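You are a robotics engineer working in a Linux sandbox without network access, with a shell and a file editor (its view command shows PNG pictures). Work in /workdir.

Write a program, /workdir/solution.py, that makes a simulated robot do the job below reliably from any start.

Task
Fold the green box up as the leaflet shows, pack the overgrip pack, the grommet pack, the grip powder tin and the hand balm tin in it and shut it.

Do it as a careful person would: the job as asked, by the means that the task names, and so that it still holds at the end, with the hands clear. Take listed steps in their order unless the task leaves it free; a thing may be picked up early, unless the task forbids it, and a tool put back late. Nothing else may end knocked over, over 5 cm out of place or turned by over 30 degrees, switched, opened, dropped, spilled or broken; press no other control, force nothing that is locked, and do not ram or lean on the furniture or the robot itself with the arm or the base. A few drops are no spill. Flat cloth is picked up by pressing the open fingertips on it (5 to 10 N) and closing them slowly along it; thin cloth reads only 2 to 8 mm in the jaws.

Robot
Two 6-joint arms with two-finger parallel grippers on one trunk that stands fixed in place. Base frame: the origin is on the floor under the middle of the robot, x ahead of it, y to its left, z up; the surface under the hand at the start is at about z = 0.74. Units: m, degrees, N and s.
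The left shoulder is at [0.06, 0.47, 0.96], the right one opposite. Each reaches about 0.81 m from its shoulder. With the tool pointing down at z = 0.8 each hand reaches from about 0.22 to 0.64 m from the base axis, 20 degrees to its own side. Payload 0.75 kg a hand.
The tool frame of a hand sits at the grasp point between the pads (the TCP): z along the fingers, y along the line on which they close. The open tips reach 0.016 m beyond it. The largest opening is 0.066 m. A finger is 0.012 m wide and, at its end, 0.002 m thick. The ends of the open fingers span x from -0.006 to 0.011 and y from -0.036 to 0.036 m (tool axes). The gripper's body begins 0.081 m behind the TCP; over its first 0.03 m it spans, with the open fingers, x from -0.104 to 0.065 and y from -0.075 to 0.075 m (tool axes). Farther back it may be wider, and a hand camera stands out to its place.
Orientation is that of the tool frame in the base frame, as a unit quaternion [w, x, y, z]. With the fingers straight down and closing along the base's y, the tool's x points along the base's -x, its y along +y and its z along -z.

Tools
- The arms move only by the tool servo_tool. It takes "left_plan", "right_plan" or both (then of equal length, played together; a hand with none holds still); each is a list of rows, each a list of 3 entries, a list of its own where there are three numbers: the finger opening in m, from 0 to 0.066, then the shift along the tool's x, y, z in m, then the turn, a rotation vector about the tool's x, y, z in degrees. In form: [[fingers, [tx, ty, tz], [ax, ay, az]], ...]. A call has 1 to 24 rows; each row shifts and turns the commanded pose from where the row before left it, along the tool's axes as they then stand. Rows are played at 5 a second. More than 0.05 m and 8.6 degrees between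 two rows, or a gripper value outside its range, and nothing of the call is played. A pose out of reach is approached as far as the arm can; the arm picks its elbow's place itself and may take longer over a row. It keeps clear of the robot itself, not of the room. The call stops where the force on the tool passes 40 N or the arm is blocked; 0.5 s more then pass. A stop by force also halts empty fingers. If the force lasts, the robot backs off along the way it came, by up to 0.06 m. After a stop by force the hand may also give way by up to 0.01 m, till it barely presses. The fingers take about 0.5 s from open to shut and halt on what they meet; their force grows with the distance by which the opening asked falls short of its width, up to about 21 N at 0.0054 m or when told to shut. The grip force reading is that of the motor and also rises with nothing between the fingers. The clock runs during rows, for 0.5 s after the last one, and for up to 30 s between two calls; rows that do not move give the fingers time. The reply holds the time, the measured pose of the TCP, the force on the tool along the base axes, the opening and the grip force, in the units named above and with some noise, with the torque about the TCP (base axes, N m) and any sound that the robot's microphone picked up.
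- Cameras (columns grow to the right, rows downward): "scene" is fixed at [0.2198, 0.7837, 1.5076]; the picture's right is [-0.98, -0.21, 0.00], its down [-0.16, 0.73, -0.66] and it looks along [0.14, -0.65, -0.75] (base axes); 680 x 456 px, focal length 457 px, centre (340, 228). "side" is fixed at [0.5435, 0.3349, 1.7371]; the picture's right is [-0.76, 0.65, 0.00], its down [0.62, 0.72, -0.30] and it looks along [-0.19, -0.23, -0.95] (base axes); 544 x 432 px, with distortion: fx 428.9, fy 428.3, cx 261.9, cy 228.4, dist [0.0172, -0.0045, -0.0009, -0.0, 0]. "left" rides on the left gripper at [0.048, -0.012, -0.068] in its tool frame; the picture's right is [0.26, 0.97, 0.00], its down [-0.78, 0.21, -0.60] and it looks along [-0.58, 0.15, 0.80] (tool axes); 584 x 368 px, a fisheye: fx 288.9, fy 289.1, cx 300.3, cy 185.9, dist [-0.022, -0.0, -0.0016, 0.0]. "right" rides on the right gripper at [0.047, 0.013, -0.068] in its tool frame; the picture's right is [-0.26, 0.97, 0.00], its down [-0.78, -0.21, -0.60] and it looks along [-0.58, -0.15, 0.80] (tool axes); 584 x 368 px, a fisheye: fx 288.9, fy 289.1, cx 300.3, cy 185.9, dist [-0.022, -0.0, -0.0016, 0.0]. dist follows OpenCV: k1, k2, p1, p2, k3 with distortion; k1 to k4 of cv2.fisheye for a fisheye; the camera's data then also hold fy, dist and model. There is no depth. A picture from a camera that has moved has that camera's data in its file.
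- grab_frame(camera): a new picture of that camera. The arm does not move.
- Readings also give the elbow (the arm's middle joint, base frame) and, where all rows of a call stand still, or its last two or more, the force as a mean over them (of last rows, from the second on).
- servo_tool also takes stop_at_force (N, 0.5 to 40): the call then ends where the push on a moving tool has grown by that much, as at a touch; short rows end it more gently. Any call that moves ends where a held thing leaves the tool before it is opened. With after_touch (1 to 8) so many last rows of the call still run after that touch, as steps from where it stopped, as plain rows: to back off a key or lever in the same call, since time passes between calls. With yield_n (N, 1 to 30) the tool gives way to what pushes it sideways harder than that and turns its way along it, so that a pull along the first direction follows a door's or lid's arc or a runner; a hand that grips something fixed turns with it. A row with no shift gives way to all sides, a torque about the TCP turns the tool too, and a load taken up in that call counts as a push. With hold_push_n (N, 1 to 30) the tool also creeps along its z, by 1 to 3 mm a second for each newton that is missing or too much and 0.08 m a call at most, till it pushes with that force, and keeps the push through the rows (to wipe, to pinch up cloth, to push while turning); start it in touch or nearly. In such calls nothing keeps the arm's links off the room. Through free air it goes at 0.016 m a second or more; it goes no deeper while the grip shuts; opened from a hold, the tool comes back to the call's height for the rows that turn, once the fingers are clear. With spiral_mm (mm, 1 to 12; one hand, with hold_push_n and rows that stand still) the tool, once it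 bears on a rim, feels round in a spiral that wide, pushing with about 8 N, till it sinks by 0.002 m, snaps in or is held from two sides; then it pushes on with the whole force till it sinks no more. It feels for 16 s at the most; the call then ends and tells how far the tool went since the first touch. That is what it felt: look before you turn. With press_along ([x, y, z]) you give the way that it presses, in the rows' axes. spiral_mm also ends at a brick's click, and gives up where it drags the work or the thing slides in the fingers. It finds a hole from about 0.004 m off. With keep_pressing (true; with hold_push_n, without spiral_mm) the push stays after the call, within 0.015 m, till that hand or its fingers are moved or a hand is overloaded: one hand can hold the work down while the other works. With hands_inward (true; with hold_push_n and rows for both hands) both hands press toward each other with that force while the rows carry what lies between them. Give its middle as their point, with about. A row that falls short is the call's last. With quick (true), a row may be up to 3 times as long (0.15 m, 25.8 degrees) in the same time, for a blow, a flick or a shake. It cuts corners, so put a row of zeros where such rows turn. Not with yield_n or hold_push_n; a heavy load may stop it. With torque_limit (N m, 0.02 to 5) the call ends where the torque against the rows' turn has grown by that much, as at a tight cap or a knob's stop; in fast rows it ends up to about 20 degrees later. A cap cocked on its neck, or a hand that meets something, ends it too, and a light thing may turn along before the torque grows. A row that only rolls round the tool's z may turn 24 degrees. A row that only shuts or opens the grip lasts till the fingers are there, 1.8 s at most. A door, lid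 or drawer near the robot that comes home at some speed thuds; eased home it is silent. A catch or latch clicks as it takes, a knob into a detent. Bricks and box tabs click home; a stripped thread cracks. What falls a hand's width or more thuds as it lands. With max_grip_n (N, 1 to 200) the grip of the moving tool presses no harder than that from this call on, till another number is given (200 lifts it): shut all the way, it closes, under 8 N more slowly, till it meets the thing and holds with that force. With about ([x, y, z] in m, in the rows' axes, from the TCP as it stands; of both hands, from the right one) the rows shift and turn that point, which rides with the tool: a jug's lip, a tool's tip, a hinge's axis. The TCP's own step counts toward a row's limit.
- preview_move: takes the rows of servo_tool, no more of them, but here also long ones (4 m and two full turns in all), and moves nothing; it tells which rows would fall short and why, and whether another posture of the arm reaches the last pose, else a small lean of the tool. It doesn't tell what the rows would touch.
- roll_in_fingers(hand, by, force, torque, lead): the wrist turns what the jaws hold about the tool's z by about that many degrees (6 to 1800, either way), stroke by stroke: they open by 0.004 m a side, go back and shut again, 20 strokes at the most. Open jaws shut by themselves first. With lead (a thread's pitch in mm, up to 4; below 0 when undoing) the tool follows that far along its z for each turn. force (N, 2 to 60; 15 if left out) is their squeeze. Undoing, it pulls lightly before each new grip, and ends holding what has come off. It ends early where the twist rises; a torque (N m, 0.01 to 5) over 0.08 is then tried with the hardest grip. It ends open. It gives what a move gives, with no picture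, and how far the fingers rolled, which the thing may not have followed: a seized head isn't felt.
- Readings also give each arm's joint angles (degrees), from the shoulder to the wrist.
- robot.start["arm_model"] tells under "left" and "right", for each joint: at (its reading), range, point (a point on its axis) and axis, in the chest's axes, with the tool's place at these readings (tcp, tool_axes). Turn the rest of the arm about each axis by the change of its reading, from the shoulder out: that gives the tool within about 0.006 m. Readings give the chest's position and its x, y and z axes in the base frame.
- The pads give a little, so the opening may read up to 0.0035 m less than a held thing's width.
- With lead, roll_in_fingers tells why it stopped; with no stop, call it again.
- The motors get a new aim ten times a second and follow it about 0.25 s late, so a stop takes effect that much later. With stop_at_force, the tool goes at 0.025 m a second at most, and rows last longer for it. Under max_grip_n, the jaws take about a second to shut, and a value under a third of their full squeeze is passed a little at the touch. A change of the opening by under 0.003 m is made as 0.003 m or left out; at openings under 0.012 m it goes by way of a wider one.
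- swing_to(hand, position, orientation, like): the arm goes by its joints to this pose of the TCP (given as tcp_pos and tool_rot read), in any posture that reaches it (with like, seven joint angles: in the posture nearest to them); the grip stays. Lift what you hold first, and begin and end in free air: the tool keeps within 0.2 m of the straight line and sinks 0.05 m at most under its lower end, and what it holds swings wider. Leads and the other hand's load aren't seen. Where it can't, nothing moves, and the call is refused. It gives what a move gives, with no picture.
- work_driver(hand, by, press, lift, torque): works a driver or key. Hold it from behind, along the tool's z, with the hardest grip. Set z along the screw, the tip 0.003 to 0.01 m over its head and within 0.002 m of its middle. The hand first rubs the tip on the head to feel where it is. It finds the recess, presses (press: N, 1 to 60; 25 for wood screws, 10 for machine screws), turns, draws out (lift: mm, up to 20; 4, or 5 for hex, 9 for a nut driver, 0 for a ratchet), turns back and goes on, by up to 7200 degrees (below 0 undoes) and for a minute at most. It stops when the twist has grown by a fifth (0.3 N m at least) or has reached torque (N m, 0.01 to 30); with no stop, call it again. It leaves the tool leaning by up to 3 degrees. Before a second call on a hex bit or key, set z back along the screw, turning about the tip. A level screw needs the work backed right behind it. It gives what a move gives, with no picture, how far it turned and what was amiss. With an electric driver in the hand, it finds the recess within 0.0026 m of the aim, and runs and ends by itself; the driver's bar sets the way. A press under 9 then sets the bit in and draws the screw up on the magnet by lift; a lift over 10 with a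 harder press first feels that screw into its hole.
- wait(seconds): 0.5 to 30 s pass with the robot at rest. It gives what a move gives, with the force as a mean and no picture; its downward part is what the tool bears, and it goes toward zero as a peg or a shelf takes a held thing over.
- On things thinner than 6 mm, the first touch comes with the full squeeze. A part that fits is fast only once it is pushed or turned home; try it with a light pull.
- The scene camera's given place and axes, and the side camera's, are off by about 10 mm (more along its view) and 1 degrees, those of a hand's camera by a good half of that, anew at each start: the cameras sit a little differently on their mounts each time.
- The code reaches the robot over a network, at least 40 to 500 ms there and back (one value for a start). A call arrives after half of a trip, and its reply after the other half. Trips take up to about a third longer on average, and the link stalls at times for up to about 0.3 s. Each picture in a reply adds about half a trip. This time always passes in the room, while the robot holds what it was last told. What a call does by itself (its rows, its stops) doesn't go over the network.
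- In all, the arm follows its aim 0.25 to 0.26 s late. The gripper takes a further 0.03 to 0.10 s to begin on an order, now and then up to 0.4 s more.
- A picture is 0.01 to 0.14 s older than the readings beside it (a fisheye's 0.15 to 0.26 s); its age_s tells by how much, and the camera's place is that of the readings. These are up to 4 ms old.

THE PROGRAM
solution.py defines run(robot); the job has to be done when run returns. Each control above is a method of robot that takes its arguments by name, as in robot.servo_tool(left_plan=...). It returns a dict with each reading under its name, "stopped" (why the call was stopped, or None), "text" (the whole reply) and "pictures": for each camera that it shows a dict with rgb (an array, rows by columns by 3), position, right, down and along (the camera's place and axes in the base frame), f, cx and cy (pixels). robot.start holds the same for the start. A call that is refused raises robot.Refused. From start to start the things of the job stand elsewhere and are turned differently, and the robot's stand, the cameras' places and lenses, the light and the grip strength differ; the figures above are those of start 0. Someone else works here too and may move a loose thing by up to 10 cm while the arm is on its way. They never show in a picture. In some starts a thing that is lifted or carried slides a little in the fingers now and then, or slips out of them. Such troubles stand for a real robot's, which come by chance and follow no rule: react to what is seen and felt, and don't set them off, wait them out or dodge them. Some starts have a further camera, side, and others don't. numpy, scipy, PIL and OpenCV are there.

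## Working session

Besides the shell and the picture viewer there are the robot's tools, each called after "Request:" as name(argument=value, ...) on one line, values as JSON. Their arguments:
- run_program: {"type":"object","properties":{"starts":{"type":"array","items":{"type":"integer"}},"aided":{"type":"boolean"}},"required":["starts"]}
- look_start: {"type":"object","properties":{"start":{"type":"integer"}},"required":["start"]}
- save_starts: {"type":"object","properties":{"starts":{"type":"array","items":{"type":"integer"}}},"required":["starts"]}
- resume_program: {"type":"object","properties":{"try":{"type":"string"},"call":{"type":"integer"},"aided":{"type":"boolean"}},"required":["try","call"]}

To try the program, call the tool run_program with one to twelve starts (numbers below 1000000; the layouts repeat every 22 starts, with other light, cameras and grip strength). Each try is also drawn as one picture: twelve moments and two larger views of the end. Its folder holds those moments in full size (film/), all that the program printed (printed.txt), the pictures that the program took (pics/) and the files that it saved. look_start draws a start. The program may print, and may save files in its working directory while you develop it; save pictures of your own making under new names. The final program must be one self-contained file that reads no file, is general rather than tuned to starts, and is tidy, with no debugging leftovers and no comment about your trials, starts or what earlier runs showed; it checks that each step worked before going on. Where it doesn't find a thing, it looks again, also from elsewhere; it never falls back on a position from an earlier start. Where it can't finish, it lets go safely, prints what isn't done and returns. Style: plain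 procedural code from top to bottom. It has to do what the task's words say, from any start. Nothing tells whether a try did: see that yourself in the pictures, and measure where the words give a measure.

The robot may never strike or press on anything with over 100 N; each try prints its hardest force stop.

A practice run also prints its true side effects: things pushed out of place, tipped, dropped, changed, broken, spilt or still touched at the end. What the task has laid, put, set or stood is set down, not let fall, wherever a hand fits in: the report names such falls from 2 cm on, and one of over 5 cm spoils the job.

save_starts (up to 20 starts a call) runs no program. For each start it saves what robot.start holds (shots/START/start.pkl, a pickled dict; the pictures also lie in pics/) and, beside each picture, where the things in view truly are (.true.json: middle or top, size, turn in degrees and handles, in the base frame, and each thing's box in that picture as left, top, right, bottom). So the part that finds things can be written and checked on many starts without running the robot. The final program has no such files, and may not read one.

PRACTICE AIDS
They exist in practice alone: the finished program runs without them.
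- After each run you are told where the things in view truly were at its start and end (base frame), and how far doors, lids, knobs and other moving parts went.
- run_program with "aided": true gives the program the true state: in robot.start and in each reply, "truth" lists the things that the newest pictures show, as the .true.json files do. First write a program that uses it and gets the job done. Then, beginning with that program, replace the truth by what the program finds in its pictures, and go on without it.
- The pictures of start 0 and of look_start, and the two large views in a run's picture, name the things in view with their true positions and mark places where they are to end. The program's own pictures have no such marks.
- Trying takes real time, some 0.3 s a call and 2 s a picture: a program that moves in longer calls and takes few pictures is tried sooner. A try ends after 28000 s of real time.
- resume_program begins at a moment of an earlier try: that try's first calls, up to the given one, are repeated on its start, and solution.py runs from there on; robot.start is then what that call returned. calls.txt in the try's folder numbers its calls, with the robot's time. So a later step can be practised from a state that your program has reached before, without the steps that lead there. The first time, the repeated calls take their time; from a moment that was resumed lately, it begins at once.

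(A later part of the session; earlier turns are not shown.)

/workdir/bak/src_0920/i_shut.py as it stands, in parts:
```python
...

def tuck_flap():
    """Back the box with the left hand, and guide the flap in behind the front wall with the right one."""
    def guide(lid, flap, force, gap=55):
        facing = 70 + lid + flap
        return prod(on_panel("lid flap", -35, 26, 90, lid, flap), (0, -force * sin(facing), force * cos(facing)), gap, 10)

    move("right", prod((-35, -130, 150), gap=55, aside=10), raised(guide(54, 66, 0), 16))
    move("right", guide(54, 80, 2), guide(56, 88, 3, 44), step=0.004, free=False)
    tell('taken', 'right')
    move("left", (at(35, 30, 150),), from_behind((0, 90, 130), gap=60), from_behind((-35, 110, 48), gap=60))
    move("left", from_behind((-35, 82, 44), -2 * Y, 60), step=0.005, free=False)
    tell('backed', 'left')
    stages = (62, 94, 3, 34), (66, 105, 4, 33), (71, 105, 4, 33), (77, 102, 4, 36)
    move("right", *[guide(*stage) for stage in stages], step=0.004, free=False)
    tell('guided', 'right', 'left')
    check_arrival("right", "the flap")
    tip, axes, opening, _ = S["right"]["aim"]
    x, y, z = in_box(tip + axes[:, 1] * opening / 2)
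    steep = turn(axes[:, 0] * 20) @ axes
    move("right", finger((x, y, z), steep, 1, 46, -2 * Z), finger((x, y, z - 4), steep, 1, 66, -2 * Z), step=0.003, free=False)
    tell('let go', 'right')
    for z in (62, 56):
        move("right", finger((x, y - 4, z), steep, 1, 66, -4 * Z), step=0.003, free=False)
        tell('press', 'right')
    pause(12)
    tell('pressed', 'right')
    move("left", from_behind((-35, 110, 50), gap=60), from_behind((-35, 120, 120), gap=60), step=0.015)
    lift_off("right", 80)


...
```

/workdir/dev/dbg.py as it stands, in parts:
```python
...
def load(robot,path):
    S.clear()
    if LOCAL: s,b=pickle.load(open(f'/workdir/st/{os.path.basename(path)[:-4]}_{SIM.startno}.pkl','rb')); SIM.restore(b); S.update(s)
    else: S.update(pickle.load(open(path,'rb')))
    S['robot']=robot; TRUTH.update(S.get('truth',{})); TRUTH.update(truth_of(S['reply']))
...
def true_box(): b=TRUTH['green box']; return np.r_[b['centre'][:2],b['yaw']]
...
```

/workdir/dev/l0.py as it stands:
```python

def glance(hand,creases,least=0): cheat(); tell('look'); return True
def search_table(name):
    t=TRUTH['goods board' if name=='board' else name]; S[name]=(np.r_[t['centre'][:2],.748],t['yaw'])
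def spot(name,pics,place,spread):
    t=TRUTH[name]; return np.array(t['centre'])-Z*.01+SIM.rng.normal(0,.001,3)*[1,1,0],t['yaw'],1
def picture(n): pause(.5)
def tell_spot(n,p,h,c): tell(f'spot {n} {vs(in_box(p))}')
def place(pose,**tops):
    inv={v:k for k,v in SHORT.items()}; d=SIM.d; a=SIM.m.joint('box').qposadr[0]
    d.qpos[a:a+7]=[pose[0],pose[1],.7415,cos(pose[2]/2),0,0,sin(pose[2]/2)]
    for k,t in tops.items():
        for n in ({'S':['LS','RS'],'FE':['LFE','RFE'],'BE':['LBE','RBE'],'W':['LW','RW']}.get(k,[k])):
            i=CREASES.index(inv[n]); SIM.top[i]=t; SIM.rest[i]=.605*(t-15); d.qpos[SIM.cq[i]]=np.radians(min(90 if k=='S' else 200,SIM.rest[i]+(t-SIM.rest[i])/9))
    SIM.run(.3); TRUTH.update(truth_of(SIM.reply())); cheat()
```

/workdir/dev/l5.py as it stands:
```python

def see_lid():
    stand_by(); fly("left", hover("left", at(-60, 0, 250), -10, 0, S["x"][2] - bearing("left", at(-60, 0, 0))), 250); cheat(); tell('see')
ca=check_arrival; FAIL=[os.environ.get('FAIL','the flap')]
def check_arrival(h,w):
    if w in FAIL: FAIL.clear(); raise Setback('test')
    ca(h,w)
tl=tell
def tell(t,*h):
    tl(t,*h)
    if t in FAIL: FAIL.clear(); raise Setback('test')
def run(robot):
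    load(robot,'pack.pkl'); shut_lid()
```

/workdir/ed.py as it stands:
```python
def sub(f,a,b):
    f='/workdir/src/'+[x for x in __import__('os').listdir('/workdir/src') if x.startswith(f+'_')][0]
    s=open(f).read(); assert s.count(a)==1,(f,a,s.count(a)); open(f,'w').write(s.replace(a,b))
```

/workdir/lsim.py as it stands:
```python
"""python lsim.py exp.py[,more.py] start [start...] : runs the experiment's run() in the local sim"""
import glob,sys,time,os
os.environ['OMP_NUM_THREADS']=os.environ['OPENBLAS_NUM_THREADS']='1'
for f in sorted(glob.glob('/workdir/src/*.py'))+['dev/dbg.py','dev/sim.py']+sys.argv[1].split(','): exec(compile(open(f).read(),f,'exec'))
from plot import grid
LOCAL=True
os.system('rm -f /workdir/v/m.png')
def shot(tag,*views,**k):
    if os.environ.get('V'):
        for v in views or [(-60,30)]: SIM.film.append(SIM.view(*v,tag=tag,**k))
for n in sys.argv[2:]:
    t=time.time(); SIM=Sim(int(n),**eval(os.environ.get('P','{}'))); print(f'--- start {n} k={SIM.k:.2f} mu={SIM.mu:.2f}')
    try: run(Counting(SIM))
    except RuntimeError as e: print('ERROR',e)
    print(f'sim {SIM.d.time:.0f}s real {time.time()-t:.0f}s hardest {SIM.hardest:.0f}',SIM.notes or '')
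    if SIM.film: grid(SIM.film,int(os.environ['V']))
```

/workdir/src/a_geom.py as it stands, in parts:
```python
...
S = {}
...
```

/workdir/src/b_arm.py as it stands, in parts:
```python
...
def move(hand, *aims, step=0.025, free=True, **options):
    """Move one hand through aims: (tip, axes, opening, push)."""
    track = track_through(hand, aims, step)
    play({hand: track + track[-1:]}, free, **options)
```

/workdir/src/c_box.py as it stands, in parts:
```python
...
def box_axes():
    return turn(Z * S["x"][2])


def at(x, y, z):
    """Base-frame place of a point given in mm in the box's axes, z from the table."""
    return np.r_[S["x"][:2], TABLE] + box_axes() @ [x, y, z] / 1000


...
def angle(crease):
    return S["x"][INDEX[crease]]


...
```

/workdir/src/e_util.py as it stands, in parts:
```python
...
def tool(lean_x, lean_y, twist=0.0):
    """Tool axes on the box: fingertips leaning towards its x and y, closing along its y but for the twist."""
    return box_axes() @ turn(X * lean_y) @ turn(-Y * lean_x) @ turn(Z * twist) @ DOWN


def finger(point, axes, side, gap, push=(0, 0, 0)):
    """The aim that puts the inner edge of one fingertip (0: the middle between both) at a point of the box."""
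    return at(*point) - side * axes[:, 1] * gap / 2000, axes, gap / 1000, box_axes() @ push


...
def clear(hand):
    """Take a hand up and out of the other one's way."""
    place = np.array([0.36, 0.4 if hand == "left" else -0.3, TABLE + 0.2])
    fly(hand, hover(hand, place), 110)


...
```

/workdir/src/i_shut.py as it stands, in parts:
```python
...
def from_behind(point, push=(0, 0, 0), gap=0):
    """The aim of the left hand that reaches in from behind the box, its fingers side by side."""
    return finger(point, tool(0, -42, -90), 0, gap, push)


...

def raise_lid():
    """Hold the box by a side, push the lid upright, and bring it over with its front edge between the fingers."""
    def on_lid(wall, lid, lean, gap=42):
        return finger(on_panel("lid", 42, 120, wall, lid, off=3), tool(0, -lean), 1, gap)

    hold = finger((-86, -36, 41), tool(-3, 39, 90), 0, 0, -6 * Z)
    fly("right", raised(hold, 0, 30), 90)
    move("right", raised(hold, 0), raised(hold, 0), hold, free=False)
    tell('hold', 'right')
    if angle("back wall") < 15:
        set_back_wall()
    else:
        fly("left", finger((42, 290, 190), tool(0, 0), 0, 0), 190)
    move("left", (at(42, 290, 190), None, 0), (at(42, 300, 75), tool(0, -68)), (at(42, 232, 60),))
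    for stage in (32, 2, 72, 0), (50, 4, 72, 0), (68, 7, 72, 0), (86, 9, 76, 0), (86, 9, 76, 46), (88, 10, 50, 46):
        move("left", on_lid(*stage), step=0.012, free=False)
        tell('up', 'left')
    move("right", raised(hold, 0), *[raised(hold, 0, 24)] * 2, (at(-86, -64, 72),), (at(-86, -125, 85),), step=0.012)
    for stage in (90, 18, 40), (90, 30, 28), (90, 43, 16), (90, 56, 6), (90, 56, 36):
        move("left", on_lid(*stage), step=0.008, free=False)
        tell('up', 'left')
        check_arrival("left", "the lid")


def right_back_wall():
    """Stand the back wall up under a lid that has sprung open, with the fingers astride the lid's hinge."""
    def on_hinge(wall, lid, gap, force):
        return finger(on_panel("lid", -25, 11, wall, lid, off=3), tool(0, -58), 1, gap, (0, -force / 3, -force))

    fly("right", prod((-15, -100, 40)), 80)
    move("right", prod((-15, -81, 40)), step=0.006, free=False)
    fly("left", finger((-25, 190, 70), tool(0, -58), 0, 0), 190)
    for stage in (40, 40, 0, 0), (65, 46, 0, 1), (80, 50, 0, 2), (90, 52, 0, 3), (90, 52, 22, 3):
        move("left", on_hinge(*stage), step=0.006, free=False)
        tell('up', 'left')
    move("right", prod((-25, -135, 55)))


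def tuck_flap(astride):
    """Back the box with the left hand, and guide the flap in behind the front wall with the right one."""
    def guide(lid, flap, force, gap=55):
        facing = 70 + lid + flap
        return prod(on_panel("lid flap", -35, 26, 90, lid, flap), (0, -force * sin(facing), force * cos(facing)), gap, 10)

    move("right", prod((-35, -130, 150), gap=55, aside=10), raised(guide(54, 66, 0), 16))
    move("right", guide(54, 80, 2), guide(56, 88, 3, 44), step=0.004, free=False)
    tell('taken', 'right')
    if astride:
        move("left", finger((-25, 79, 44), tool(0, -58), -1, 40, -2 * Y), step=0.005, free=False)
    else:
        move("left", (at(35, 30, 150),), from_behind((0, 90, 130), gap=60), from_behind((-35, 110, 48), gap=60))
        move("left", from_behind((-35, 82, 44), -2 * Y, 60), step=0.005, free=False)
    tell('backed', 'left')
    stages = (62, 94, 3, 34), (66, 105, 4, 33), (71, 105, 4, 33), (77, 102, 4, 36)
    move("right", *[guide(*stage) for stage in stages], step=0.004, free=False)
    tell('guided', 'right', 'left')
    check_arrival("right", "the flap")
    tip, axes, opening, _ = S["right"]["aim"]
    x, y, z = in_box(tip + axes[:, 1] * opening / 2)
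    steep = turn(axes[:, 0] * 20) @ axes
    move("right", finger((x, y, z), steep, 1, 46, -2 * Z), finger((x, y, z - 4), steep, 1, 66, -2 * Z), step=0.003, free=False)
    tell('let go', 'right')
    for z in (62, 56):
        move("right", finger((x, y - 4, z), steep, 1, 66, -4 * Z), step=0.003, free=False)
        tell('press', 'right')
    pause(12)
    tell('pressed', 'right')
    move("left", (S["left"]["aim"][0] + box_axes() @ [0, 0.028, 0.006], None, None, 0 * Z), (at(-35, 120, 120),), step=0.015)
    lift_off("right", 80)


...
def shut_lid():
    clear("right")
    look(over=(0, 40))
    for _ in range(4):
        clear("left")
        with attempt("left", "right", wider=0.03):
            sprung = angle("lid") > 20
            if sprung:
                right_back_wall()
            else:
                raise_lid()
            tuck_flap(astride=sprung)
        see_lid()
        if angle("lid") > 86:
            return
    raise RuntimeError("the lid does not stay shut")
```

```bash
cd /workdir && cp src/i_shut.py bak/i_shut_hinge.py && python - <<'E'
from ed import sub
s=open('/workdir/src/i_shut.py').read()
a=s.index('def right_back_wall'); b=s.index('def tuck_flap')
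open('/workdir/src/i_shut.py','w').write(s[:a]+s[b:])
sub('i','def tuck_flap(astride)','def tuck_flap()')
sub('i','''    if astride:
        move("left", finger((-25, 79, 44), tool(0, -58), -1, 40, -2 * Y), step=0.005, free=False)
    else:
        move("left", (at(35, 30, 150),), from_behind((0, 90, 130), gap=60), from_behind((-35, 110, 48), gap=60))
        move(''','''    move("left", (at(35, 30, 150),), from_behind((0, 90, 130), gap=60), from_behind((-35, 110, 48), gap=60))
    move(''')
sub('i','''    move("left", (S["left"]["aim"][0] + box_axes() @ [0, 0.028, 0.006], None, None, 0 * Z), (at(-35, 120, 120),), step=0.015)
''','''    move("left", from_behind((-35, 110, 50), gap=60), from_behind((-35, 120, 120), gap=60), step=0.015)
''')
sub('i','''            sprung = angle("lid") > 20
            if sprung:
                right_back_wall()
            else:
                raise_lid()
            tuck_flap(astride=sprung)
''','''            raise_lid()
            tuck_flap()
''')
E
cat > dev/l6.py <<'E'

def run(robot):
    load(robot,'pack.pkl'); FAIL.clear()
    for _ in range(2): place(true_box(),B=90,Lid=float(os.environ.get('LID',88)),Fl=103)
    shut_lid()
E
for s in 2 1; do python lsim.py dev/l0.py,dev/l5.py,dev/l6.py $s | ./flt 130 | grep -vE "press:|let go" | head -20 | grep -v "up: |" | tail -n +4; done
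```

```text
ERROR force
sim 519s real 1s hardest 43 
[225] up: B=55 |l miss -1,1,-1 g-2/16 |LS/R1:21 LS/R-1:21 LS/T:3 I/LS:2 
[226] up: Lid=52 |l miss -1,-0,-1 g46/0 |LS/R1:21 LS/R-1:22 LS/T:2 I/LS:2 
[229] up: B=60 Lid=57 LS=90 |l miss 0,0,-1 g43/0 | 
[230] up: B=64 Lid=60 LBE=110 RBE=106 x=365 y=88 |l miss 2,1,2 g43/0 |L1/Lid:4 LBE/LW:12 RBE/RW:8 
[231] up: B=69 LS=91 RS=91 LBE=170 RBE=140 x=368 y=81 yaw=-11 |l miss 5,4,11 g44/2 |L1/Lid:21 LS/T:1 RS/T:3 I/LS:1 I/RS:2 LBE/LW:6
[232] up: B=72 Lid=72 LBE=138 RBE=142 LW=132 RW=130 |l miss 2,1,2 g43/0 |L1/Lid:5 LS/T:2 RS/T:1 I/LS:1 I/RS:1 LBE/LW:5 RBE/RW:4 
[233] up: RS=90 RBE=149 RW=123 |l miss 1,1,0 g43/0 |L1/Lid:2 LBE/LW:2 RBE/RW:1 
[235] taken: Fl=73 RBE=150 LW=134 |r miss -1,1,1 g44/1 |Fl/R-1:3 LS/T:1 I/LS:1 LBE/LW:5 RBE/RW:2 
[237] backed: B=74 Lid=70 Fl=82 LBE=143 RBE=155 LW=130 RW=117 y=78 |l miss -1,2,-1 g61/0 |B/L-1:6 Fl/R-1:4 LBE/LW:3 RBE/RW:1 
[238] guided: Lid=92 Fl=93 LS=90 LBE=174 RBE=171 LW=104 RW=111 |r miss 0,-0,1 g36/4 |l miss -1,1,-1 g61/0 |B/L-1:7 Lid/R1:7 Fl/R-1
[242] pressed: LW=100 |r miss 1,9,17 g66/0 |B/L-1:7 Lid/R1:21 floor/grommet pack:23 I/Fl:4 LBE/LW:2 RBE/RW:1 grommet pack/RW:23 
[246] see: 
sim 592s real 20s hardest 36 
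```

```bash
cd /workdir; cat src/i_shut.py; cat src/j_main.py; cat fin; cat mk
```

```text
# ---------------------------------------------------------------- the lid

def from_behind(point, push=(0, 0, 0), gap=0):
    """The aim of the left hand that reaches in from behind the box, its fingers side by side."""
    return finger(point, tool(0, -42, -90), 0, gap, push)


def set_back_wall():
    """Lift the lid by its flap so far that the back wall stays half raised."""
    def pinching(wall, lid, flap, gap=0):
        return finger(on_panel("lid flap", 20, 30, wall, lid, flap, off=0), tool(0, wall + lid + flap - 90), 0, gap)

    fly("left", pinching(0, 0, 68, 62), 90)
    move("left", *[pinching(0, 0, 72)] * 3, free=False)
    move("left", pinching(15, 9, 60), pinching(38, 10, 50), pinching(60, 10, 42), pinching(80, 10, 36), step=0.012, free=False)
    pause(2)
    tell('lifted', 'left')
    if S["left"]["opening"] < 0.0008:
        raise Setback("the flap is not in the hand")
    move("left", pinching(62, 5, 48), pinching(42, 2, 60), pinching(42, 2, 60, 50), pinching(42, 2, 60, 50), step=0.012, free=False)
    lift_off("left", 45)
    tell('set')


def raise_lid():
    """Hold the box by a side, push the lid upright, and bring it over with its front edge between the fingers."""
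    def on_lid(wall, lid, lean, gap=42):
        return finger(on_panel("lid", 42, 120, wall, lid, off=3), tool(0, -lean), 1, gap)

    hold = finger((-86, -36, 41), tool(-3, 39, 90), 0, 0, -6 * Z)
    fly("right", raised(hold, 0, 30), 90)
    move("right", raised(hold, 0), raised(hold, 0), hold, free=False)
    tell('hold', 'right')
    if angle("back wall") < 15:
        set_back_wall()
    else:
        fly("left", finger((42, 290, 190), tool(0, 0), 0, 0), 190)
    move("left", (at(42, 290, 190), None, 0), (at(42, 300, 75), tool(0, -68)), (at(42, 232, 60),))
    for stage in (32, 2, 72, 0), (50, 4, 72, 0), (68, 7, 72, 0), (86, 9, 76, 0), (86, 9, 76, 46), (88, 10, 50, 46):
        move("left", on_lid(*stage), step=0.012, free=False)
        tell('up', 'left')
    move("right", raised(hold, 0), *[raised(hold, 0, 24)] * 2, (at(-86, -64, 72),), (at(-86, -125, 85),), step=0.012)
    for stage in (90, 18, 40), (90, 30, 28), (90, 43, 16), (90, 56, 6), (90, 56, 36):
        move("left", on_lid(*stage), step=0.008, free=False)
        tell('up', 'left')
        check_arrival("left", "the lid")


def tuck_flap():
    """Back the box with the left hand, and guide the flap in behind the front wall with the right one."""
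    def guide(lid, flap, force, gap=55):
        facing = 70 + lid + flap
        return prod(on_panel("lid flap", -35, 26, 90, lid, flap), (0, -force * sin(facing), force * cos(facing)), gap, 10)

    move("right", prod((-35, -130, 150), gap=55, aside=10), raised(guide(54, 66, 0), 16))
    move("right", guide(54, 80, 2), guide(56, 88, 3, 44), step=0.004, free=False)
    tell('taken', 'right')
    move("left", (at(35, 30, 150),), from_behind((0, 90, 130), gap=60), from_behind((-35, 110, 48), gap=60))
    move("left", from_behind((-35, 82, 44), -2 * Y, 60), step=0.005, free=False)
    tell('backed', 'left')
    stages = (62, 94, 3, 34), (66, 105, 4, 33), (71, 105, 4, 33), (77, 102, 4, 36)
    move("right", *[guide(*stage) for stage in stages], step=0.004, free=False)
    tell('guided', 'right', 'left')
    check_arrival("right", "the flap")
    tip, axes, opening, _ = S["right"]["aim"]
    x, y, z = in_box(tip + axes[:, 1] * opening / 2)
    steep = turn(axes[:, 0] * 20) @ axes
    move("right", finger((x, y, z), steep, 1, 46, -2 * Z), finger((x, y, z - 4), steep, 1, 66, -2 * Z), step=0.003, free=False)
    tell('let go', 'right')
    for z in (62, 56):
        move("right", finger((x, y - 4, z), steep, 1, 66, -4 * Z), step=0.003, free=False)
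        tell('press', 'right')
    pause(12)
    tell('pressed', 'right')
    move("left", from_behind((-35, 110, 50), gap=60), from_behind((-35, 120, 120), gap=60), step=0.015)
    lift_off("right", 80)


def see_lid():
    """Find how far the lid is down, from the front and from above."""
    def posture(wall, lid):
        return {**SHUT, "back wall": wall, "lid": lid, "lid flap": 179 - lid if lid > 72 else 66}

    stand_by()
    fly("left", hover("left", at(-60, 0, 250), -10, 0, S["x"][2] - bearing("left", at(-60, 0, 0))), 250)
    pause(5)
    pics = pictures("left") + [picture("right")]
    postures = [posture(88, lid) for lid in (94, 88, 82, 76, 68, 58, 50)]
    postures += [posture(*angles) for angles in ((70, 55), (52, 46), (48, 25), (44, 4), (22, 0), (0, 0))]
    before, results = (S["x"], S["P"]), []
    for angles in postures:
        S["x"], S["P"] = map(np.copy, before)
        for crease, value in angles.items():
            forget(INDEX[crease], 1.5, value)
        forget(PART["box"], [0.01, 0.01, 3])
        fit(pics, box_edges, (20, 12, 6, 3))
        results.append((support(pics, angles), S["x"], S["P"]))
    _, S["x"], S["P"] = max(results, key=lambda result: result[0])
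    tell_look(results, pics)


def shut_lid():
    clear("right")
    look(over=(0, 40))
    for _ in range(4):
        clear("left")
        with attempt("left", "right", wider=0.03):
            raise_lid()
            tuck_flap()
        see_lid()
        if angle("lid") > 86:
            return
    raise RuntimeError("the lid does not stay shut")


# ---------------------------------------------------------------- the job

def survey():
    find_blank()
    for hand, other in (HANDS, HANDS[::-1]):
        move(other, ([0.3, SHOULDER[other][1] * 0.9, 1.0], attitude(0)), step=0.04)
        calibrate(hand)
    search_table("board")
    clear("right")
    for hand in HANDS:
        settle(hand)


STEPS = ((survey, "finding the things"), (fold_sides, "raising the sides"), (fold_ears, "turning the ears in"),
         (lock_front, "locking the front wall"), (fold_lid_flaps, "folding the lid's flaps"),
         (pack, "packing the goods"), (shut_lid, "shutting the lid"))


def run(robot):
    begin(robot)
    for number, (step, _) in enumerate(STEPS):
        try:
            step()
        except (RuntimeError, robot.Refused) as trouble:
            for hand in HANDS:
                recover(hand)
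            print(f"Stopped: {trouble}. Not done: {', '.join(words for _, words in STEPS[number:])}.")
            return
#!/usr/bin/env python
import re,glob,ast
s=''.join(open(f).read() for f in sorted(glob.glob('/workdir/src/*.py')))
out=[]
for l in s.split('\n'):
    if re.match(r'\s*(tell|tell_look|tell_spot|tell_reach|say|shot|peek|save)\(',l) or re.search(r': say\(',l): continue
    out.append(l.replace('except Setback as e:','except Setback:'))
s='\n'.join(out).rstrip()+'\n'
assert not re.search(r'\b(tell\w*|say|shot|peek|save)\(|TRUTH|truth|pickle|open\(',s), re.findall(r'\b(?:tell\w*|say|shot|peek|save)\(|TRUTH|truth|pickle|open\(',s)
ast.parse(s); open('/workdir/solution.py','w').write(s); print(len(out),'lines, longest',max(map(len,out)))
#!/bin/bash
# mk [run state step] ; UNTIL=step
cat src/*.py dev/dbg.py dev/main.py $EXTRA > solution.py
if [ -n "$1" ]; then echo "FROM=('$1','$2','$3')"; else echo "FROM=None"; fi >> solution.py
echo "UNTIL='$UNTIL'; run=quiet(run)" >> solution.py
python -m py_compile solution.py
```

```bash
cd /workdir; cat src/a_geom.py src/b_arm.py
```

```text
import re
from contextlib import contextmanager, suppress
from itertools import product

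import cv2
import numpy as np
from scipy.ndimage import gaussian_filter1d

X, Y, Z = np.eye(3)
TABLE = 0.74
HANDS = ("left", "right")
OPEN = 0.066
DOWN = np.diag([-1.0, 1.0, -1.0])

# What the program knows at the moment: readings, commands and estimates.
S = {}


# ---------------------------------------------------------------- geometry

def turn(vector):
    """Rotation matrix of a rotation vector in degrees."""
    return cv2.Rodrigues(np.radians(np.asarray(vector, float)))[0]


def turn_of(R):
    """Rotation vector, in degrees, of a rotation matrix."""
    skew = np.array([R[2, 1] - R[1, 2], R[0, 2] - R[2, 0], R[1, 0] - R[0, 1]]) / 2
    if np.trace(R) > 2.999999:
        return np.degrees(skew)
    return np.degrees(cv2.Rodrigues(R)[0].ravel())


def unit(v):
    v = np.asarray(v, float)
    return v / (np.linalg.norm(v, axis=-1, keepdims=True) + 1e-12)


def sin(angle):
    return np.sin(np.radians(angle))


def cos(angle):
    return np.cos(np.radians(angle))


def atan(y, x):
    return np.degrees(np.arctan2(y, x))


def wrap(angle, period=360.0):
    return (angle + period / 2) % period - period / 2


def given_pose(pic):
    """The camera's place and axes as the picture states them."""
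    u, _, vt = np.linalg.svd(np.array([pic["right"], pic["down"], pic["along"]], float).T)
    return np.array(pic["position"], float), u @ vt


def project(pic, pose, points):
    """Pixels at which a camera at this pose sees the points."""
    x, y, z = np.moveaxis((np.asarray(points) - pose[0]) @ pose[1], -1, 0)
    k = pic.get("dist")
    if pic.get("model") == "fisheye":
        r = np.hypot(x, y) + 1e-12
        t = np.arctan2(r, z)
        t2 = np.minimum(t, 1.5) ** 2
        scale = t * (1 + t2 * (k[0] + t2 * (k[1] + t2 * (k[2] + t2 * k[3])))) / r
        u, v = x * scale, y * scale
    else:
        u, v = x / np.maximum(z, 1e-4), y / np.maximum(z, 1e-4)
        if k is not None:
            r2 = np.minimum(u * u + v * v, 2.0)
            scale = 1 + r2 * (k[0] + r2 * (k[1] + r2 * k[4]))
            du = 2 * k[2] * u * v + k[3] * (r2 + 2 * u * u)
            dv = 2 * k[3] * u * v + k[2] * (r2 + 2 * v * v)
            u, v = u * scale + du * (r2 < 2), v * scale + dv * (r2 < 2)
    return np.stack([pic["cx"] + pic["f"] * u, pic["cy"] + pic.get("fy", pic["f"]) * v], -1)


def sample(image, pixels):
    """The image's values at a grid of pixel positions; black outside it."""
    at = np.clip(pixels, -9, 9999).astype(np.float32)
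    return cv2.remap(image, at[..., 0], at[..., 1], cv2.INTER_LINEAR)


# ---------------------------------------------------------------- the arms

SHOULDER = {"left": np.array([0.06, 0.47, 0.96]), "right": np.array([0.06, -0.47, 0.96])}
UPPER, FORE, WRIST, CRANK = 0.3058, 0.300, 0.1997, 11.22
TIP = np.array([0.004, 0.0, 0.0153])          # middle of the shut fingers' end, tool axes
STICK = np.array([0.17, 0.28, 0.42, 0.1, 0.155, 0.165])    # degrees a joint trails by friction
RUB = np.array([0.0, 0.092, 0.0, 0.0, 0.0, 0.0])           # and more, per N m of weight
SAG = np.array([0.0, 0.16, 0.089, 0.67, 0.36, 0.0])        # degrees per N m of weight
GIVE = np.array([0.37, 0.24, 0.19, 0.5, 0.43, 1.5])         # degrees per N m of push


class Setback(RuntimeError):
    """A step went wrong in a way that another attempt may mend."""


def joint_frames(q):
    """Elbow and wrist (from the shoulder), the joints' axes, and the tool's axes."""
    waist = turn(Z * q[0])
    fore = waist @ turn(Y * (q[1] + q[2]))
    roll = fore @ turn(Z * q[3])
    R = roll @ turn(Y * q[4]) @ turn(Z * q[5])
    elbow = waist @ [sin(q[1] + CRANK), 0, cos(q[1] + CRANK)] * UPPER
    axes = np.array([Z, waist[:, 1], waist[:, 1], fore[:, 2], roll[:, 1], R[:, 2]])
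    return elbow, elbow + fore[:, 2] * FORE, axes, R


def forward(hand, q):
    _, wrist, _, R = joint_frames(q)
    return SHOULDER[hand] + wrist + R[:, 2] * WRIST, R


def inverse(hand, p, R):
    """Joint angles for a tool pose; beyond reach the elbow's angle runs out of its range."""
    wrist = p - WRIST * R[:, 2] - SHOULDER[hand]
    span = np.linalg.norm(wrist)
    d = min(span, UPPER + FORE - 1e-4)
    heading, slope = atan(wrist[1], wrist[0]), atan(np.hypot(*wrist[:2]), wrist[2])
    a = np.degrees(np.arccos((UPPER ** 2 + d * d - FORE ** 2) / (2 * UPPER * d)))
    b = np.degrees(np.arccos((FORE ** 2 + d * d - UPPER ** 2) / (2 * FORE * d)))
    W = (turn(Z * heading) @ turn(Y * (slope + b))).T @ R
    return np.array([heading, slope - a - CRANK, a + b + CRANK - 1000 * (span - d),
                     atan(W[1, 2], W[0, 2]), atan(np.hypot(*W[:2, 2]), W[2, 2]), atan(W[2, 1], -W[2, 0])])


def jacobian(q):
    """Tool shift (m) and turn (degrees) for one degree of each joint."""
    elbow, wrist, axes, R = joint_frames(q)
    levers = wrist + R[:, 2] * WRIST - np.array([0 * Z, 0 * Z, elbow, wrist, wrist, wrist])
    return np.vstack([np.radians(np.cross(axes, levers).T), axes.T])


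def weight_on(q):
    """Rough torque of the arm's own weight on each joint."""
    elbow, wrist, axes, R = joint_frames(q)
    hand = 0.85 * R @ [-0.01, 0, 0.085]
    fore = hand + 1.27 * (wrist - elbow)
    whole = fore + 2.13 * elbow
    return (np.cross([whole, whole, fore, hand, hand, hand], -9.81 * Z) * axes).sum(1)


def true_pose(hand, q, x=None):
    """Where the tool really is at these joint readings, by the calibration."""
    c = (S["x"] if x is None else x)[PART[hand]]
    p, R = forward(hand, q + c[:6] + c[6:12] * weight_on(q))
    stand = turn(c[15:18])
    return SHOULDER[hand] + stand @ (p - SHOULDER[hand]) + c[12:15], stand @ R


def joints_for(hand, p, R):
    """The joint readings at which the tool really is at this pose."""
    c = S["x"][PART[hand]]
    stand = turn(c[15:18])
    q = inverse(hand, SHOULDER[hand] + stand.T @ (p - c[12:15] - SHOULDER[hand]), stand.T @ R)
    return q - c[:6] - c[6:12] * weight_on(q)


def room(hand, aim):
    """Degrees by which an aim stays inside the comfortable range of the joints."""
    tip, axes, _, push = aim
    q = joints_for(hand, tip - axes @ TIP, axes)
    q = q + GIVE * np.degrees(jacobian(q)[:3].T @ push)
    return min(68 - q[1], q[2] - 23, 170 - q[2], q[4] - 8, 121 - q[4], 110 - abs(q[3]), 168 - abs(q[5]))


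def take_readings(reply):
    S["reply"] = reply
    S["clicks"] = S.get("clicks", 0) + "".join(re.findall(r"heard:.*", reply["text"])).count("click")
    for hand, side in zip(HANDS, (-1, 1)):
        q = np.delete(reply[hand + "_joint angles"], 2) * np.array([side, 1, 1, side, 1, side])
        J = jacobian(q)[:3] * 400
        miss = (reply[hand + "_tcp_pos"] - forward(hand, q)[0]) * 400
        S[hand]["q"] = q + np.linalg.solve(J.T @ J + np.eye(6), J.T @ miss)
        S[hand]["opening"] = reply[hand + "_opening"]


def tip_pose(hand):
    """Measured place of the fingers' end, and the tool's axes."""
    p, R = true_pose(hand, S[hand]["q"])
    return p + R @ TIP, R


def restart_command(hand, rise, doubt):
    """Take the measured pose, raised a little, as the commanded one."""
    arm = S[hand]
    p, R = forward(hand, arm["q"])
    arm["command"] = (p + rise * Z, R)
    arm["doubt"] = np.diag([doubt] * 3 + [100 * doubt] * 3) ** 2
    arm["aim"] = (*tip_pose(hand), arm["aim"][2] if "aim" in arm else OPEN, np.zeros(3))
    arm["aim_q"] = arm["q"]
    arm["lead"] = np.zeros(6)


def trim_command(hand):
    """Learn from a free move where the commanded pose really stands."""
    arm = S[hand]
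    J = jacobian(arm["q"])
    noise = J @ np.diag([0.05, 0.08, 0.08, 0.1, 0.1, 0.1]) ** 2 @ J.T + np.diag([7e-4] * 3 + [0.2] * 3) ** 2
    doubt = arm["doubt"] + np.diag([2e-4] * 3 + [0.02] * 3) ** 2
    (p, R), (p0, R0) = forward(hand, arm["q"]), forward(hand, arm["aim_q"])
    miss = np.r_[p - p0, turn_of(R @ R0.T)]
    noise *= max(1.0, miss @ np.linalg.solve(doubt + noise, miss) / 12)
    gain = doubt @ np.linalg.inv(doubt + noise)
    shift = gain @ miss
    arm["doubt"] = doubt - gain @ doubt
    arm["command"] = (arm["command"][0] + shift[:3], turn(shift[3:]) @ arm["command"][1])


def settle(hand):
    """Swing an arm to just above where it is, after which its command is known exactly."""
    p, axes = forward(hand, S[hand]["q"])
    p, spin = p + 0.012 * Z, turn_of(axes)
    half = np.linalg.norm(spin) / 2
    quaternion = [cos(half), *unit(spin) * sin(half)]
    with suppress(S["robot"].Refused):
        take_readings(S["robot"].swing_to(hand=hand, position=p.tolist(), orientation=quaternion))
        restart_command(hand, 0.0, 0.0005)
        S[hand]["command"] = (p, turn(spin))


def between(a, b, t):
    """The aim (tip, axes, opening, push) a part t of the way from a to b."""
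    return (a[0] + t * (b[0] - a[0]), a[1] @ turn(t * turn_of(a[1].T @ b[1])),
            a[2] + t * (b[2] - a[2]), a[3] + t * (b[3] - a[3]))


def row_for(hand, aim):
    """The servo row that takes the hand to an aim, ahead of friction, sag and the wanted push."""
    arm = S[hand]
    tip, axes, opening, push = aim
    q = joints_for(hand, tip - axes @ TIP, axes)
    torque = np.degrees(jacobian(q)[:3].T @ push)
    growth = np.degrees(jacobian(q)[:3].T @ (push - arm["aim"][3]))
    arm["lead"] = np.clip(arm["lead"] + (q - arm["aim_q"] + 0.2 * GIVE * growth) / 0.08, -1, 1)
    weight = weight_on(q) + [0, 1.2, 0, 0, 0, 0]
    friction = STICK + RUB * np.maximum(0, weight - 0.8 * torque)
    p, R = forward(hand, q + friction * arm["lead"] - SAG * weight + GIVE * torque)
    p0, R0 = arm["command"]
    shift, spin = R0.T @ (p - p0), turn_of(R0.T @ R)
    shift /= max(1.0, np.linalg.norm(shift) / 0.049)
    spin /= max(1.0, np.linalg.norm(spin) / 8.5)
    arm["doubt"] = arm["doubt"] + np.linalg.norm(shift) * np.diag([0.004] * 3 + [0.3] * 3) ** 2
    arm.update(command=(p0 + R0 @ shift, R0 @ turn(spin)), aim=aim, aim_q=q)
    return [float(np.clip(opening, 0, OPEN)), shift.tolist(), spin.tolist()]


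def play(tracks, free=True, **options):
    """Take the hands through their aims, one a row."""
    for hand, track in tracks.items():
        if min(room(hand, aim) for aim in track) < min(0, room(hand, S[hand]["aim"])) - 3:
            tell_reach(hand, track)
            raise Setback(f"the {hand} hand does not reach")
    first, count = 0, max(map(len, tracks.values()))
    while first < count:
        rows = range(first, min(count, first + 24))
        plans = {hand + "_plan": [row_for(hand, track[min(i, len(track) - 1)]) for i in rows]
                 for hand, track in tracks.items()}
        take_readings(S["robot"].servo_tool(**plans, **options))
        shortfalls = re.findall(r"short by ([\d.]+) m and ([\d.]+)", S["reply"]["text"])
        short = max((float(way) + float(degrees) / 500 for way, degrees in shortfalls), default=0)
        stopped = S["reply"]["stopped"] or "a pose is out of reach" * (short > 0.012)
        for hand in tracks:
            S[hand]["doubt"] = S[hand]["doubt"] + np.diag([short] * 3 + [500 * short] * 3) ** 2
        first += 24
        if "out of reach" in S["reply"]["text"]: say('REACH', re.findall("out of reach.*", S["reply"]["text"]))
        if stopped:
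            parted = re.search(r"row (\d+).*held thing", stopped)
            for hand in tracks:
                restart_command(hand, 0.006 if parted else 0.0, 0.006)
            tell('STOP')
            if not parted:
                raise Setback(stopped)
            first = rows[0] + int(parted[1])
        if any(S[hand]["opening"] < S[hand].get("load", 0) - 0.008 for hand in tracks):
            raise Setback("the load has slipped out")
    if free:
        for hand in tracks:
            trim_command(hand)


def track_through(hand, aims, step):
    """Rows' aims along straight lines through the given ones; what an aim leaves out stays."""
    last, track = S[hand]["aim"], []
    for aim in aims:
        aim = tuple(old if new is None else np.asarray(new, float)
                    for old, new in zip(last, (*aim, None, None, None)))
        count = int(max(np.linalg.norm(aim[0] - last[0]) / step,
                        np.linalg.norm(turn_of(last[1].T @ aim[1])) / 7)) + 1
        track += [between(last, aim, (i + 1) / count) for i in range(count)]
        last = aim
    return track


def move(hand, *aims, step=0.025, free=True, **options):
    """Move one hand through aims: (tip, axes, opening, push)."""
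    track = track_through(hand, aims, step)
    play({hand: track + track[-1:]}, free, **options)
```

```bash
cd /workdir; cat src/c_box.py src/e_util.py
```

```text
# ---------------------------------------------------------------- the box

# The flat blank in mm: x across it, y from the front wall to the lid, the floor's middle at 0.
# A panel: its parent, a point on its crease, the crease's axis, and its outline (anticlockwise).
def both_sides(half):
    return half + [(-x, y) for x, y in half[::-1]]


def mirrored(outline, sx, sy):
    return [(sx * x, sy * y) for x, y in outline[::sx * sy]]


SIDE = [(86.5, -73.3), (139.7, -73.3), (139.7, 73.3), (86.5, 73.3)]
EAR = [(137.8, 73.3), (137.8, 113), (128.3, 133.2), (89.5, 133.2), (89.5, 73.3)]
WING = [(82.5, 135.7), (94, 139.6), (104.4, 148.6), (112.9, 159.4), (120.3, 171.8), (127.2, 186),
        (127.2, 249), (82.5, 266.2)]
PANELS = {
    "floor": (None, (0, 0), Z, both_sides([(86.5, -76.5), (86.5, 76.5)])),
    "front wall": ("floor", (0, -76.5), -X, both_sides([(86, -129.5), (86, -76.5)])),
    "wall top": ("front wall", (0, -129.5), -X, both_sides([(83.7, -136.3), (83.7, -129.5)])),
    "inner wall": ("wall top", (0, -136.3), -X, both_sides([(81, -188.3), (83.7, -136.3)])),
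    "back wall": ("floor", (0, 76.5), X, both_sides([(86, 76.5), (86, 129.4)])),
    "lid": ("back wall", (0, 129.4), X, both_sides([(82.5, 129.4), (82.5, 272.5)])),
    "lid flap": ("lid", (0, 272.5), X, both_sides([(77.4, 272.5), (65.7, 317.6)])),
}
for flank, sx in (("left", -1), ("right", 1)):
    PANELS[flank + " side"] = ("floor", (86.5 * sx, 0), -sx * Y, mirrored(SIDE, sx, 1))
    PANELS[flank + " front ear"] = (flank + " side", (0, -73.3), -X, mirrored(EAR, sx, -1))
    PANELS[flank + " back ear"] = (flank + " side", (0, 73.3), X, mirrored(EAR, sx, 1))
    PANELS[flank + " lid wing"] = ("lid", (82.5 * sx, 0), -sx * Y, mirrored(WING, sx, 1))
CREASES = list(PANELS)[1:]
CARD = 0.003
FLANK = {-1: "left", 1: "right"}
LOCKED = {"front wall": 90, "wall top": 79, "inner wall": 100, "left side": 89, "right side": 89,
          "left front ear": 90, "right front ear": 90}
SHUT = {"back wall": 88, "lid": 94, "lid flap": 85, "left lid wing": 92, "right lid wing": 92,
        "left back ear": 90, "right back ear": 90}

# The loose things' sizes and the goods' places in the box, in mm; the hue, its spread and the least saturation.
SIZE = {"overgrip pack": (56, 40, 21), "grommet pack": (47, 35, 20), "grip powder tin": (44, 44, 20),
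        "hand balm tin": (40, 40, 20), "board": (150, 240, 8)}
SLOT = {"overgrip pack": (-30, 30), "grommet pack": (30, 28), "grip powder tin": (-30, -27), "hand balm tin": (30, -25)}
TINT = {"overgrip pack": (262, 36, 0.3), "grommet pack": (208, 17, 0.4), "grip powder tin": (54, 13, 0.75)}

# The estimate S["x"], with covariance S["P"]: the box's x, y and heading, its creases' angles, for
# each arm its joints' offsets and give, its stand and its camera's mount, and the fixed cameras.
PART = {"box": slice(0, 3), "creases": slice(3, 17), "left": slice(17, 41), "right": slice(41, 65),
        "scene": slice(65, 71), "side": slice(71, 77), "jitter": slice(77, 83)}
INDEX = {name: 3 + i for i, name in enumerate(CREASES)}
ARM_DOUBT = ([1.5] * 6 + [1e-4, 0.04, 0.08, 0.3, 0.3, 1e-4] + [0.004] * 3 + [0.4] * 3
             + [0.005] * 3 + [0.4] * 3)
CAMERA_DOUBT = [0.012] * 3 + [1.0] * 3
JITTER = [0.0005] * 3 + [0.1] * 3


def box_axes():
    return turn(Z * S["x"][2])


def at(x, y, z):
    """Base-frame place of a point given in mm in the box's axes, z from the table."""
    return np.r_[S["x"][:2], TABLE] + box_axes() @ [x, y, z] / 1000


def in_box(point):
    return (np.asarray(point) - at(0, 0, 0)) @ box_axes() * 1000


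def angle(crease):
    return S["x"][INDEX[crease]]


def locked(crease):
    return crease in LOCKED and angle("wall top") > 60


def panel_frames(x):
    """For each panel the (origin, axes) that take points of the flat blank to the base frame."""
    frames = {"floor": (np.array([x[0], x[1], TABLE + CARD / 2]), turn(Z * x[2]))}
    for name in CREASES:
        parent, point, axis, _ = PANELS[name]
        origin, R = frames[parent]
        pivot = np.r_[point, 0] / 1000
        folded = R @ turn(axis * x[INDEX[name]])
        frames[name] = (origin + R @ pivot - folded @ pivot, folded)
    return frames


def loosen(index, doubt):
    """Admit that parts of the estimate may have changed a little."""
    index = np.arange(len(S["x"]))[index]
    S["P"][index, index] += np.square(doubt)


def forget(index, doubt, value=None):
    """Begin anew with parts of the estimate."""
    S["P"][index], S["P"][:, index] = 0, 0
    loosen(index, doubt)
    if value is not None:
        S["x"][index] = value


# ---------------------------------------------------------------- basic moves

def attitude(heading, pitch=0.0, roll=0.0, twist=0.0):
    """Tool axes: pointing down, then pitched towards a heading and rolled (fingertips to its left)."""
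    return turn(Z * heading) @ turn(X * roll) @ turn(-Y * pitch) @ turn(Z * twist) @ DOWN


def bearing(hand, point):
    return atan(*(point - SHOULDER[hand])[1::-1])


def tool(lean_x, lean_y, twist=0.0):
    """Tool axes on the box: fingertips leaning towards its x and y, closing along its y but for the twist."""
    return box_axes() @ turn(X * lean_y) @ turn(-Y * lean_x) @ turn(Z * twist) @ DOWN


def finger(point, axes, side, gap, push=(0, 0, 0)):
    """The aim that puts the inner edge of one fingertip (0: the middle between both) at a point of the box."""
    return at(*point) - side * axes[:, 1] * gap / 2000, axes, gap / 1000, box_axes() @ push


def easiest(hand, aims_for, choices, spare=2):
    """The first of the choices whose aims the hand reaches with ease, else the best."""
    return max(choices, key=lambda choice: min(spare, *[room(hand, aim) for aim in aims_for(choice)]))


def hover(hand, point, pitch=0.0, roll=0.0, twist=0.0):
    """The open hand's aim at a point, or as near to it and its tilt as the arm reaches with ease."""
    heading, span = bearing(hand, point), np.linalg.norm((point - SHOULDER[hand])[:2])
    shifts = sorted((s for s in np.arange(-0.3, 0.3, 0.02) if span + s > 0.22), key=abs)

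    def aim_at(choice):
        share, shift = choice
        return point + shift * turn(Z * heading)[:, 0], attitude(heading, share * pitch, share * roll, twist), OPEN, 0 * Z

    choices = [(share, shift) for share in (1, 0.6, 0) for shift in shifts]
    return aim_at(easiest(hand, lambda choice: [aim_at(choice)], choices, 5))


def raised(aim, height, opening=None):
    return aim[0] + Z * height / 1000, aim[1], aim[2] if opening is None else opening / 1000, np.zeros(3)


def fly(hand, aim, height):
    """Rise to a height in mm over the table, cross to above the aim and come down to it."""
    here = S[hand]["aim"]
    up, over = (raised(a, max(0, height - in_box(a[0])[2])) for a in (here, aim))
    midway = sum(joints_for(hand, a[0] - a[1] @ TIP, a[1]) for a in (up, over)) / 2
    move(hand, up, ((up[0] + over[0]) / 2, true_pose(hand, midway)[1]), over, step=0.035)
    if over[0][2] > aim[0][2]:
        move(hand, raised(aim, 0), step=0.02)


def pause(seconds):
    take_readings(S["robot"].wait(seconds=seconds))


def check_arrival(hand, what):
    if np.linalg.norm(tip_pose(hand)[0] - S[hand]["aim"][0]) > 0.014:
        raise Setback(f"{what} is caught")


def lift_off(hand, height=40):
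    move(hand, raised(S[hand]["aim"], 3), raised(S[hand]["aim"], height), step=0.015)


def clear(hand):
    """Take a hand up and out of the other one's way."""
    place = np.array([0.36, 0.4 if hand == "left" else -0.3, TABLE + 0.2])
    fly(hand, hover(hand, place), 110)


def recover(hand, wider=0.016):
    """After a setback: let go, draw the hand back and up, and find its command again."""
    S[hand]["load"] = 0
    tip, axes = tip_pose(hand)
    loose = (tip + 0.004 * Z, axes, min(OPEN, S[hand]["opening"] + wider), 0 * Z)
    for aims in ([loose] * 3, [(tip - 0.03 * axes[:, 2],)], [(tip - 0.05 * axes[:, 2] + 0.04 * Z,)]):
        with suppress(Setback):
            move(hand, *aims, step=0.008, free=False, max_grip_n=200)
    settle(hand)


@contextmanager
def attempt(*hands, wider=0.016):
    """Let a step fail without ending the job."""
    try:
        yield
    except Setback as e:
        tell(f'SETBACK {e}')
        for hand in hands:
            recover(hand, wider)


# ---------------------------------------------------------------- looking

def pictures(hand):
    return [picture(name) for name in (*S["fixed"], hand)]


def glance(hand, creases, least=0.55):
    """Find the box anew from where the hand is; tell whether the pictures bear the result out."""
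    pics, before, results = pictures(hand), (S["x"], S["P"]), []
    for spread, turns in ((0, 0), (0.05, 21), (0.18, 60)):
        S["x"], S["P"] = map(np.copy, before)
        if spread:
            search_box(pics, spread, turns)
        locate(pics, creases)
        results.append((agreement(pics), S["x"], S["P"]))
        if agreement(pics) > 0.78:
            break
    share, S["x"], S["P"] = max(results + [(least, *before)], key=lambda result: result[0])
    tell_look(results, pics)
    return share > least


def look(*creases, over):
    """Find the box and the named creases' angles, with the left hand over a place on it."""
    x, y = over
    for point, least in ((at(x, y, 110), 0.7), (at(x / 2, y / 2, 190), 0.66), (at(x / 2 - 60, y / 2, 250), 0.55)):
        fly("left", hover("left", point, 0, 0, S["x"][2] - bearing("left", point)), 100)
        if glance("left", creases, least):
            return
        creases = [name for name in CREASES if name in creases or angle(name) > 10 and not locked(name)]
    raise RuntimeError("the box is not to be found")


def search_table(name):
    """Look for a loose thing all over the table, from one place after another."""
    for x, y, twist, least in ((0.29, -0.23, 0, 0.7), (0.34, -0.36, 70, 0.7), (0.36, -0.22, 50, 0.65),
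                               (0.33, -0.06, 0, 0.6), (0.36, -0.12, -130, 0.55), (0.3, -0.4, 0, 0.5)):
        fly("right", hover("right", np.array([x, y, TABLE + 0.2]), -18 * (not twist), 0, twist), 110)
        place, heading, clearness = spot(name, pictures("right"), np.array([0.45, -0.1, TABLE + 0.005]), 0.33)
        if clearness > (0.45 if name == "board" else least):
            S[name] = place, heading
            return
    raise RuntimeError(f"the {name} is not to be found")


def find_blank():
    """Find the fingers in the hands' pictures, and the flat blank in all."""
    pics = [tagged(pic, name) for name, pic in S["robot"].start["pictures"].items()]
    for pic in pics:
        if pic["name"] in HANDS:
            fit([pic], finger_edges, (40, 25, 12, 6, 3, 3))
    before = S["x"], S["P"]
    for x, y in ((0.38, 0.3), (0.3, 0.2), (0.45, 0.2)):
        S["x"], S["P"] = map(np.copy, before)
        search_box(pics, 0.24, 75)
        for pic in sorted(pics, key=lambda pic: pic["name"] in HANDS):
            fit([pic], box_edges, (25, 15, 8, 4, 3))
        if agreement(pics) > 0.75:
            return
        clear("right")
        fly("left", hover("left", np.array([x, y, TABLE + 0.28])), 0)
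        pics = pictures("left")
    raise RuntimeError("the box is not to be found")


def calibrate(hand):
    """Learn an arm's true geometry by looking at the blank from several sides."""
    way = 1 if hand == "left" else -1
    for x, y, z, pitch, roll, twist in ((0, 110, 110, -5, 0, -70), (-30, 100, 80, 25, 10, -30), (-30, 80, 90, 0, 0, 70),
                                        (-20, 120, 80, 35, -10, 50), (0, 100, 70, 5, 0, 0)):
        fly(hand, hover(hand, at(x, way * y, z), pitch + 5 * (way < 0), way * roll, way * twist), 0)
        pics = [picture("scene"), picture(hand)]
        fit(pics[1:], finger_edges, (4, 3))
        before = S["x"].copy(), S["P"].copy()
        fit(pics, box_edges, (25, 12, 6, 3, 3))
        tell_look([], pics)
        if agreement(pics) < 0.6:
            S["x"], S["P"] = before
            glance(hand, ())
```

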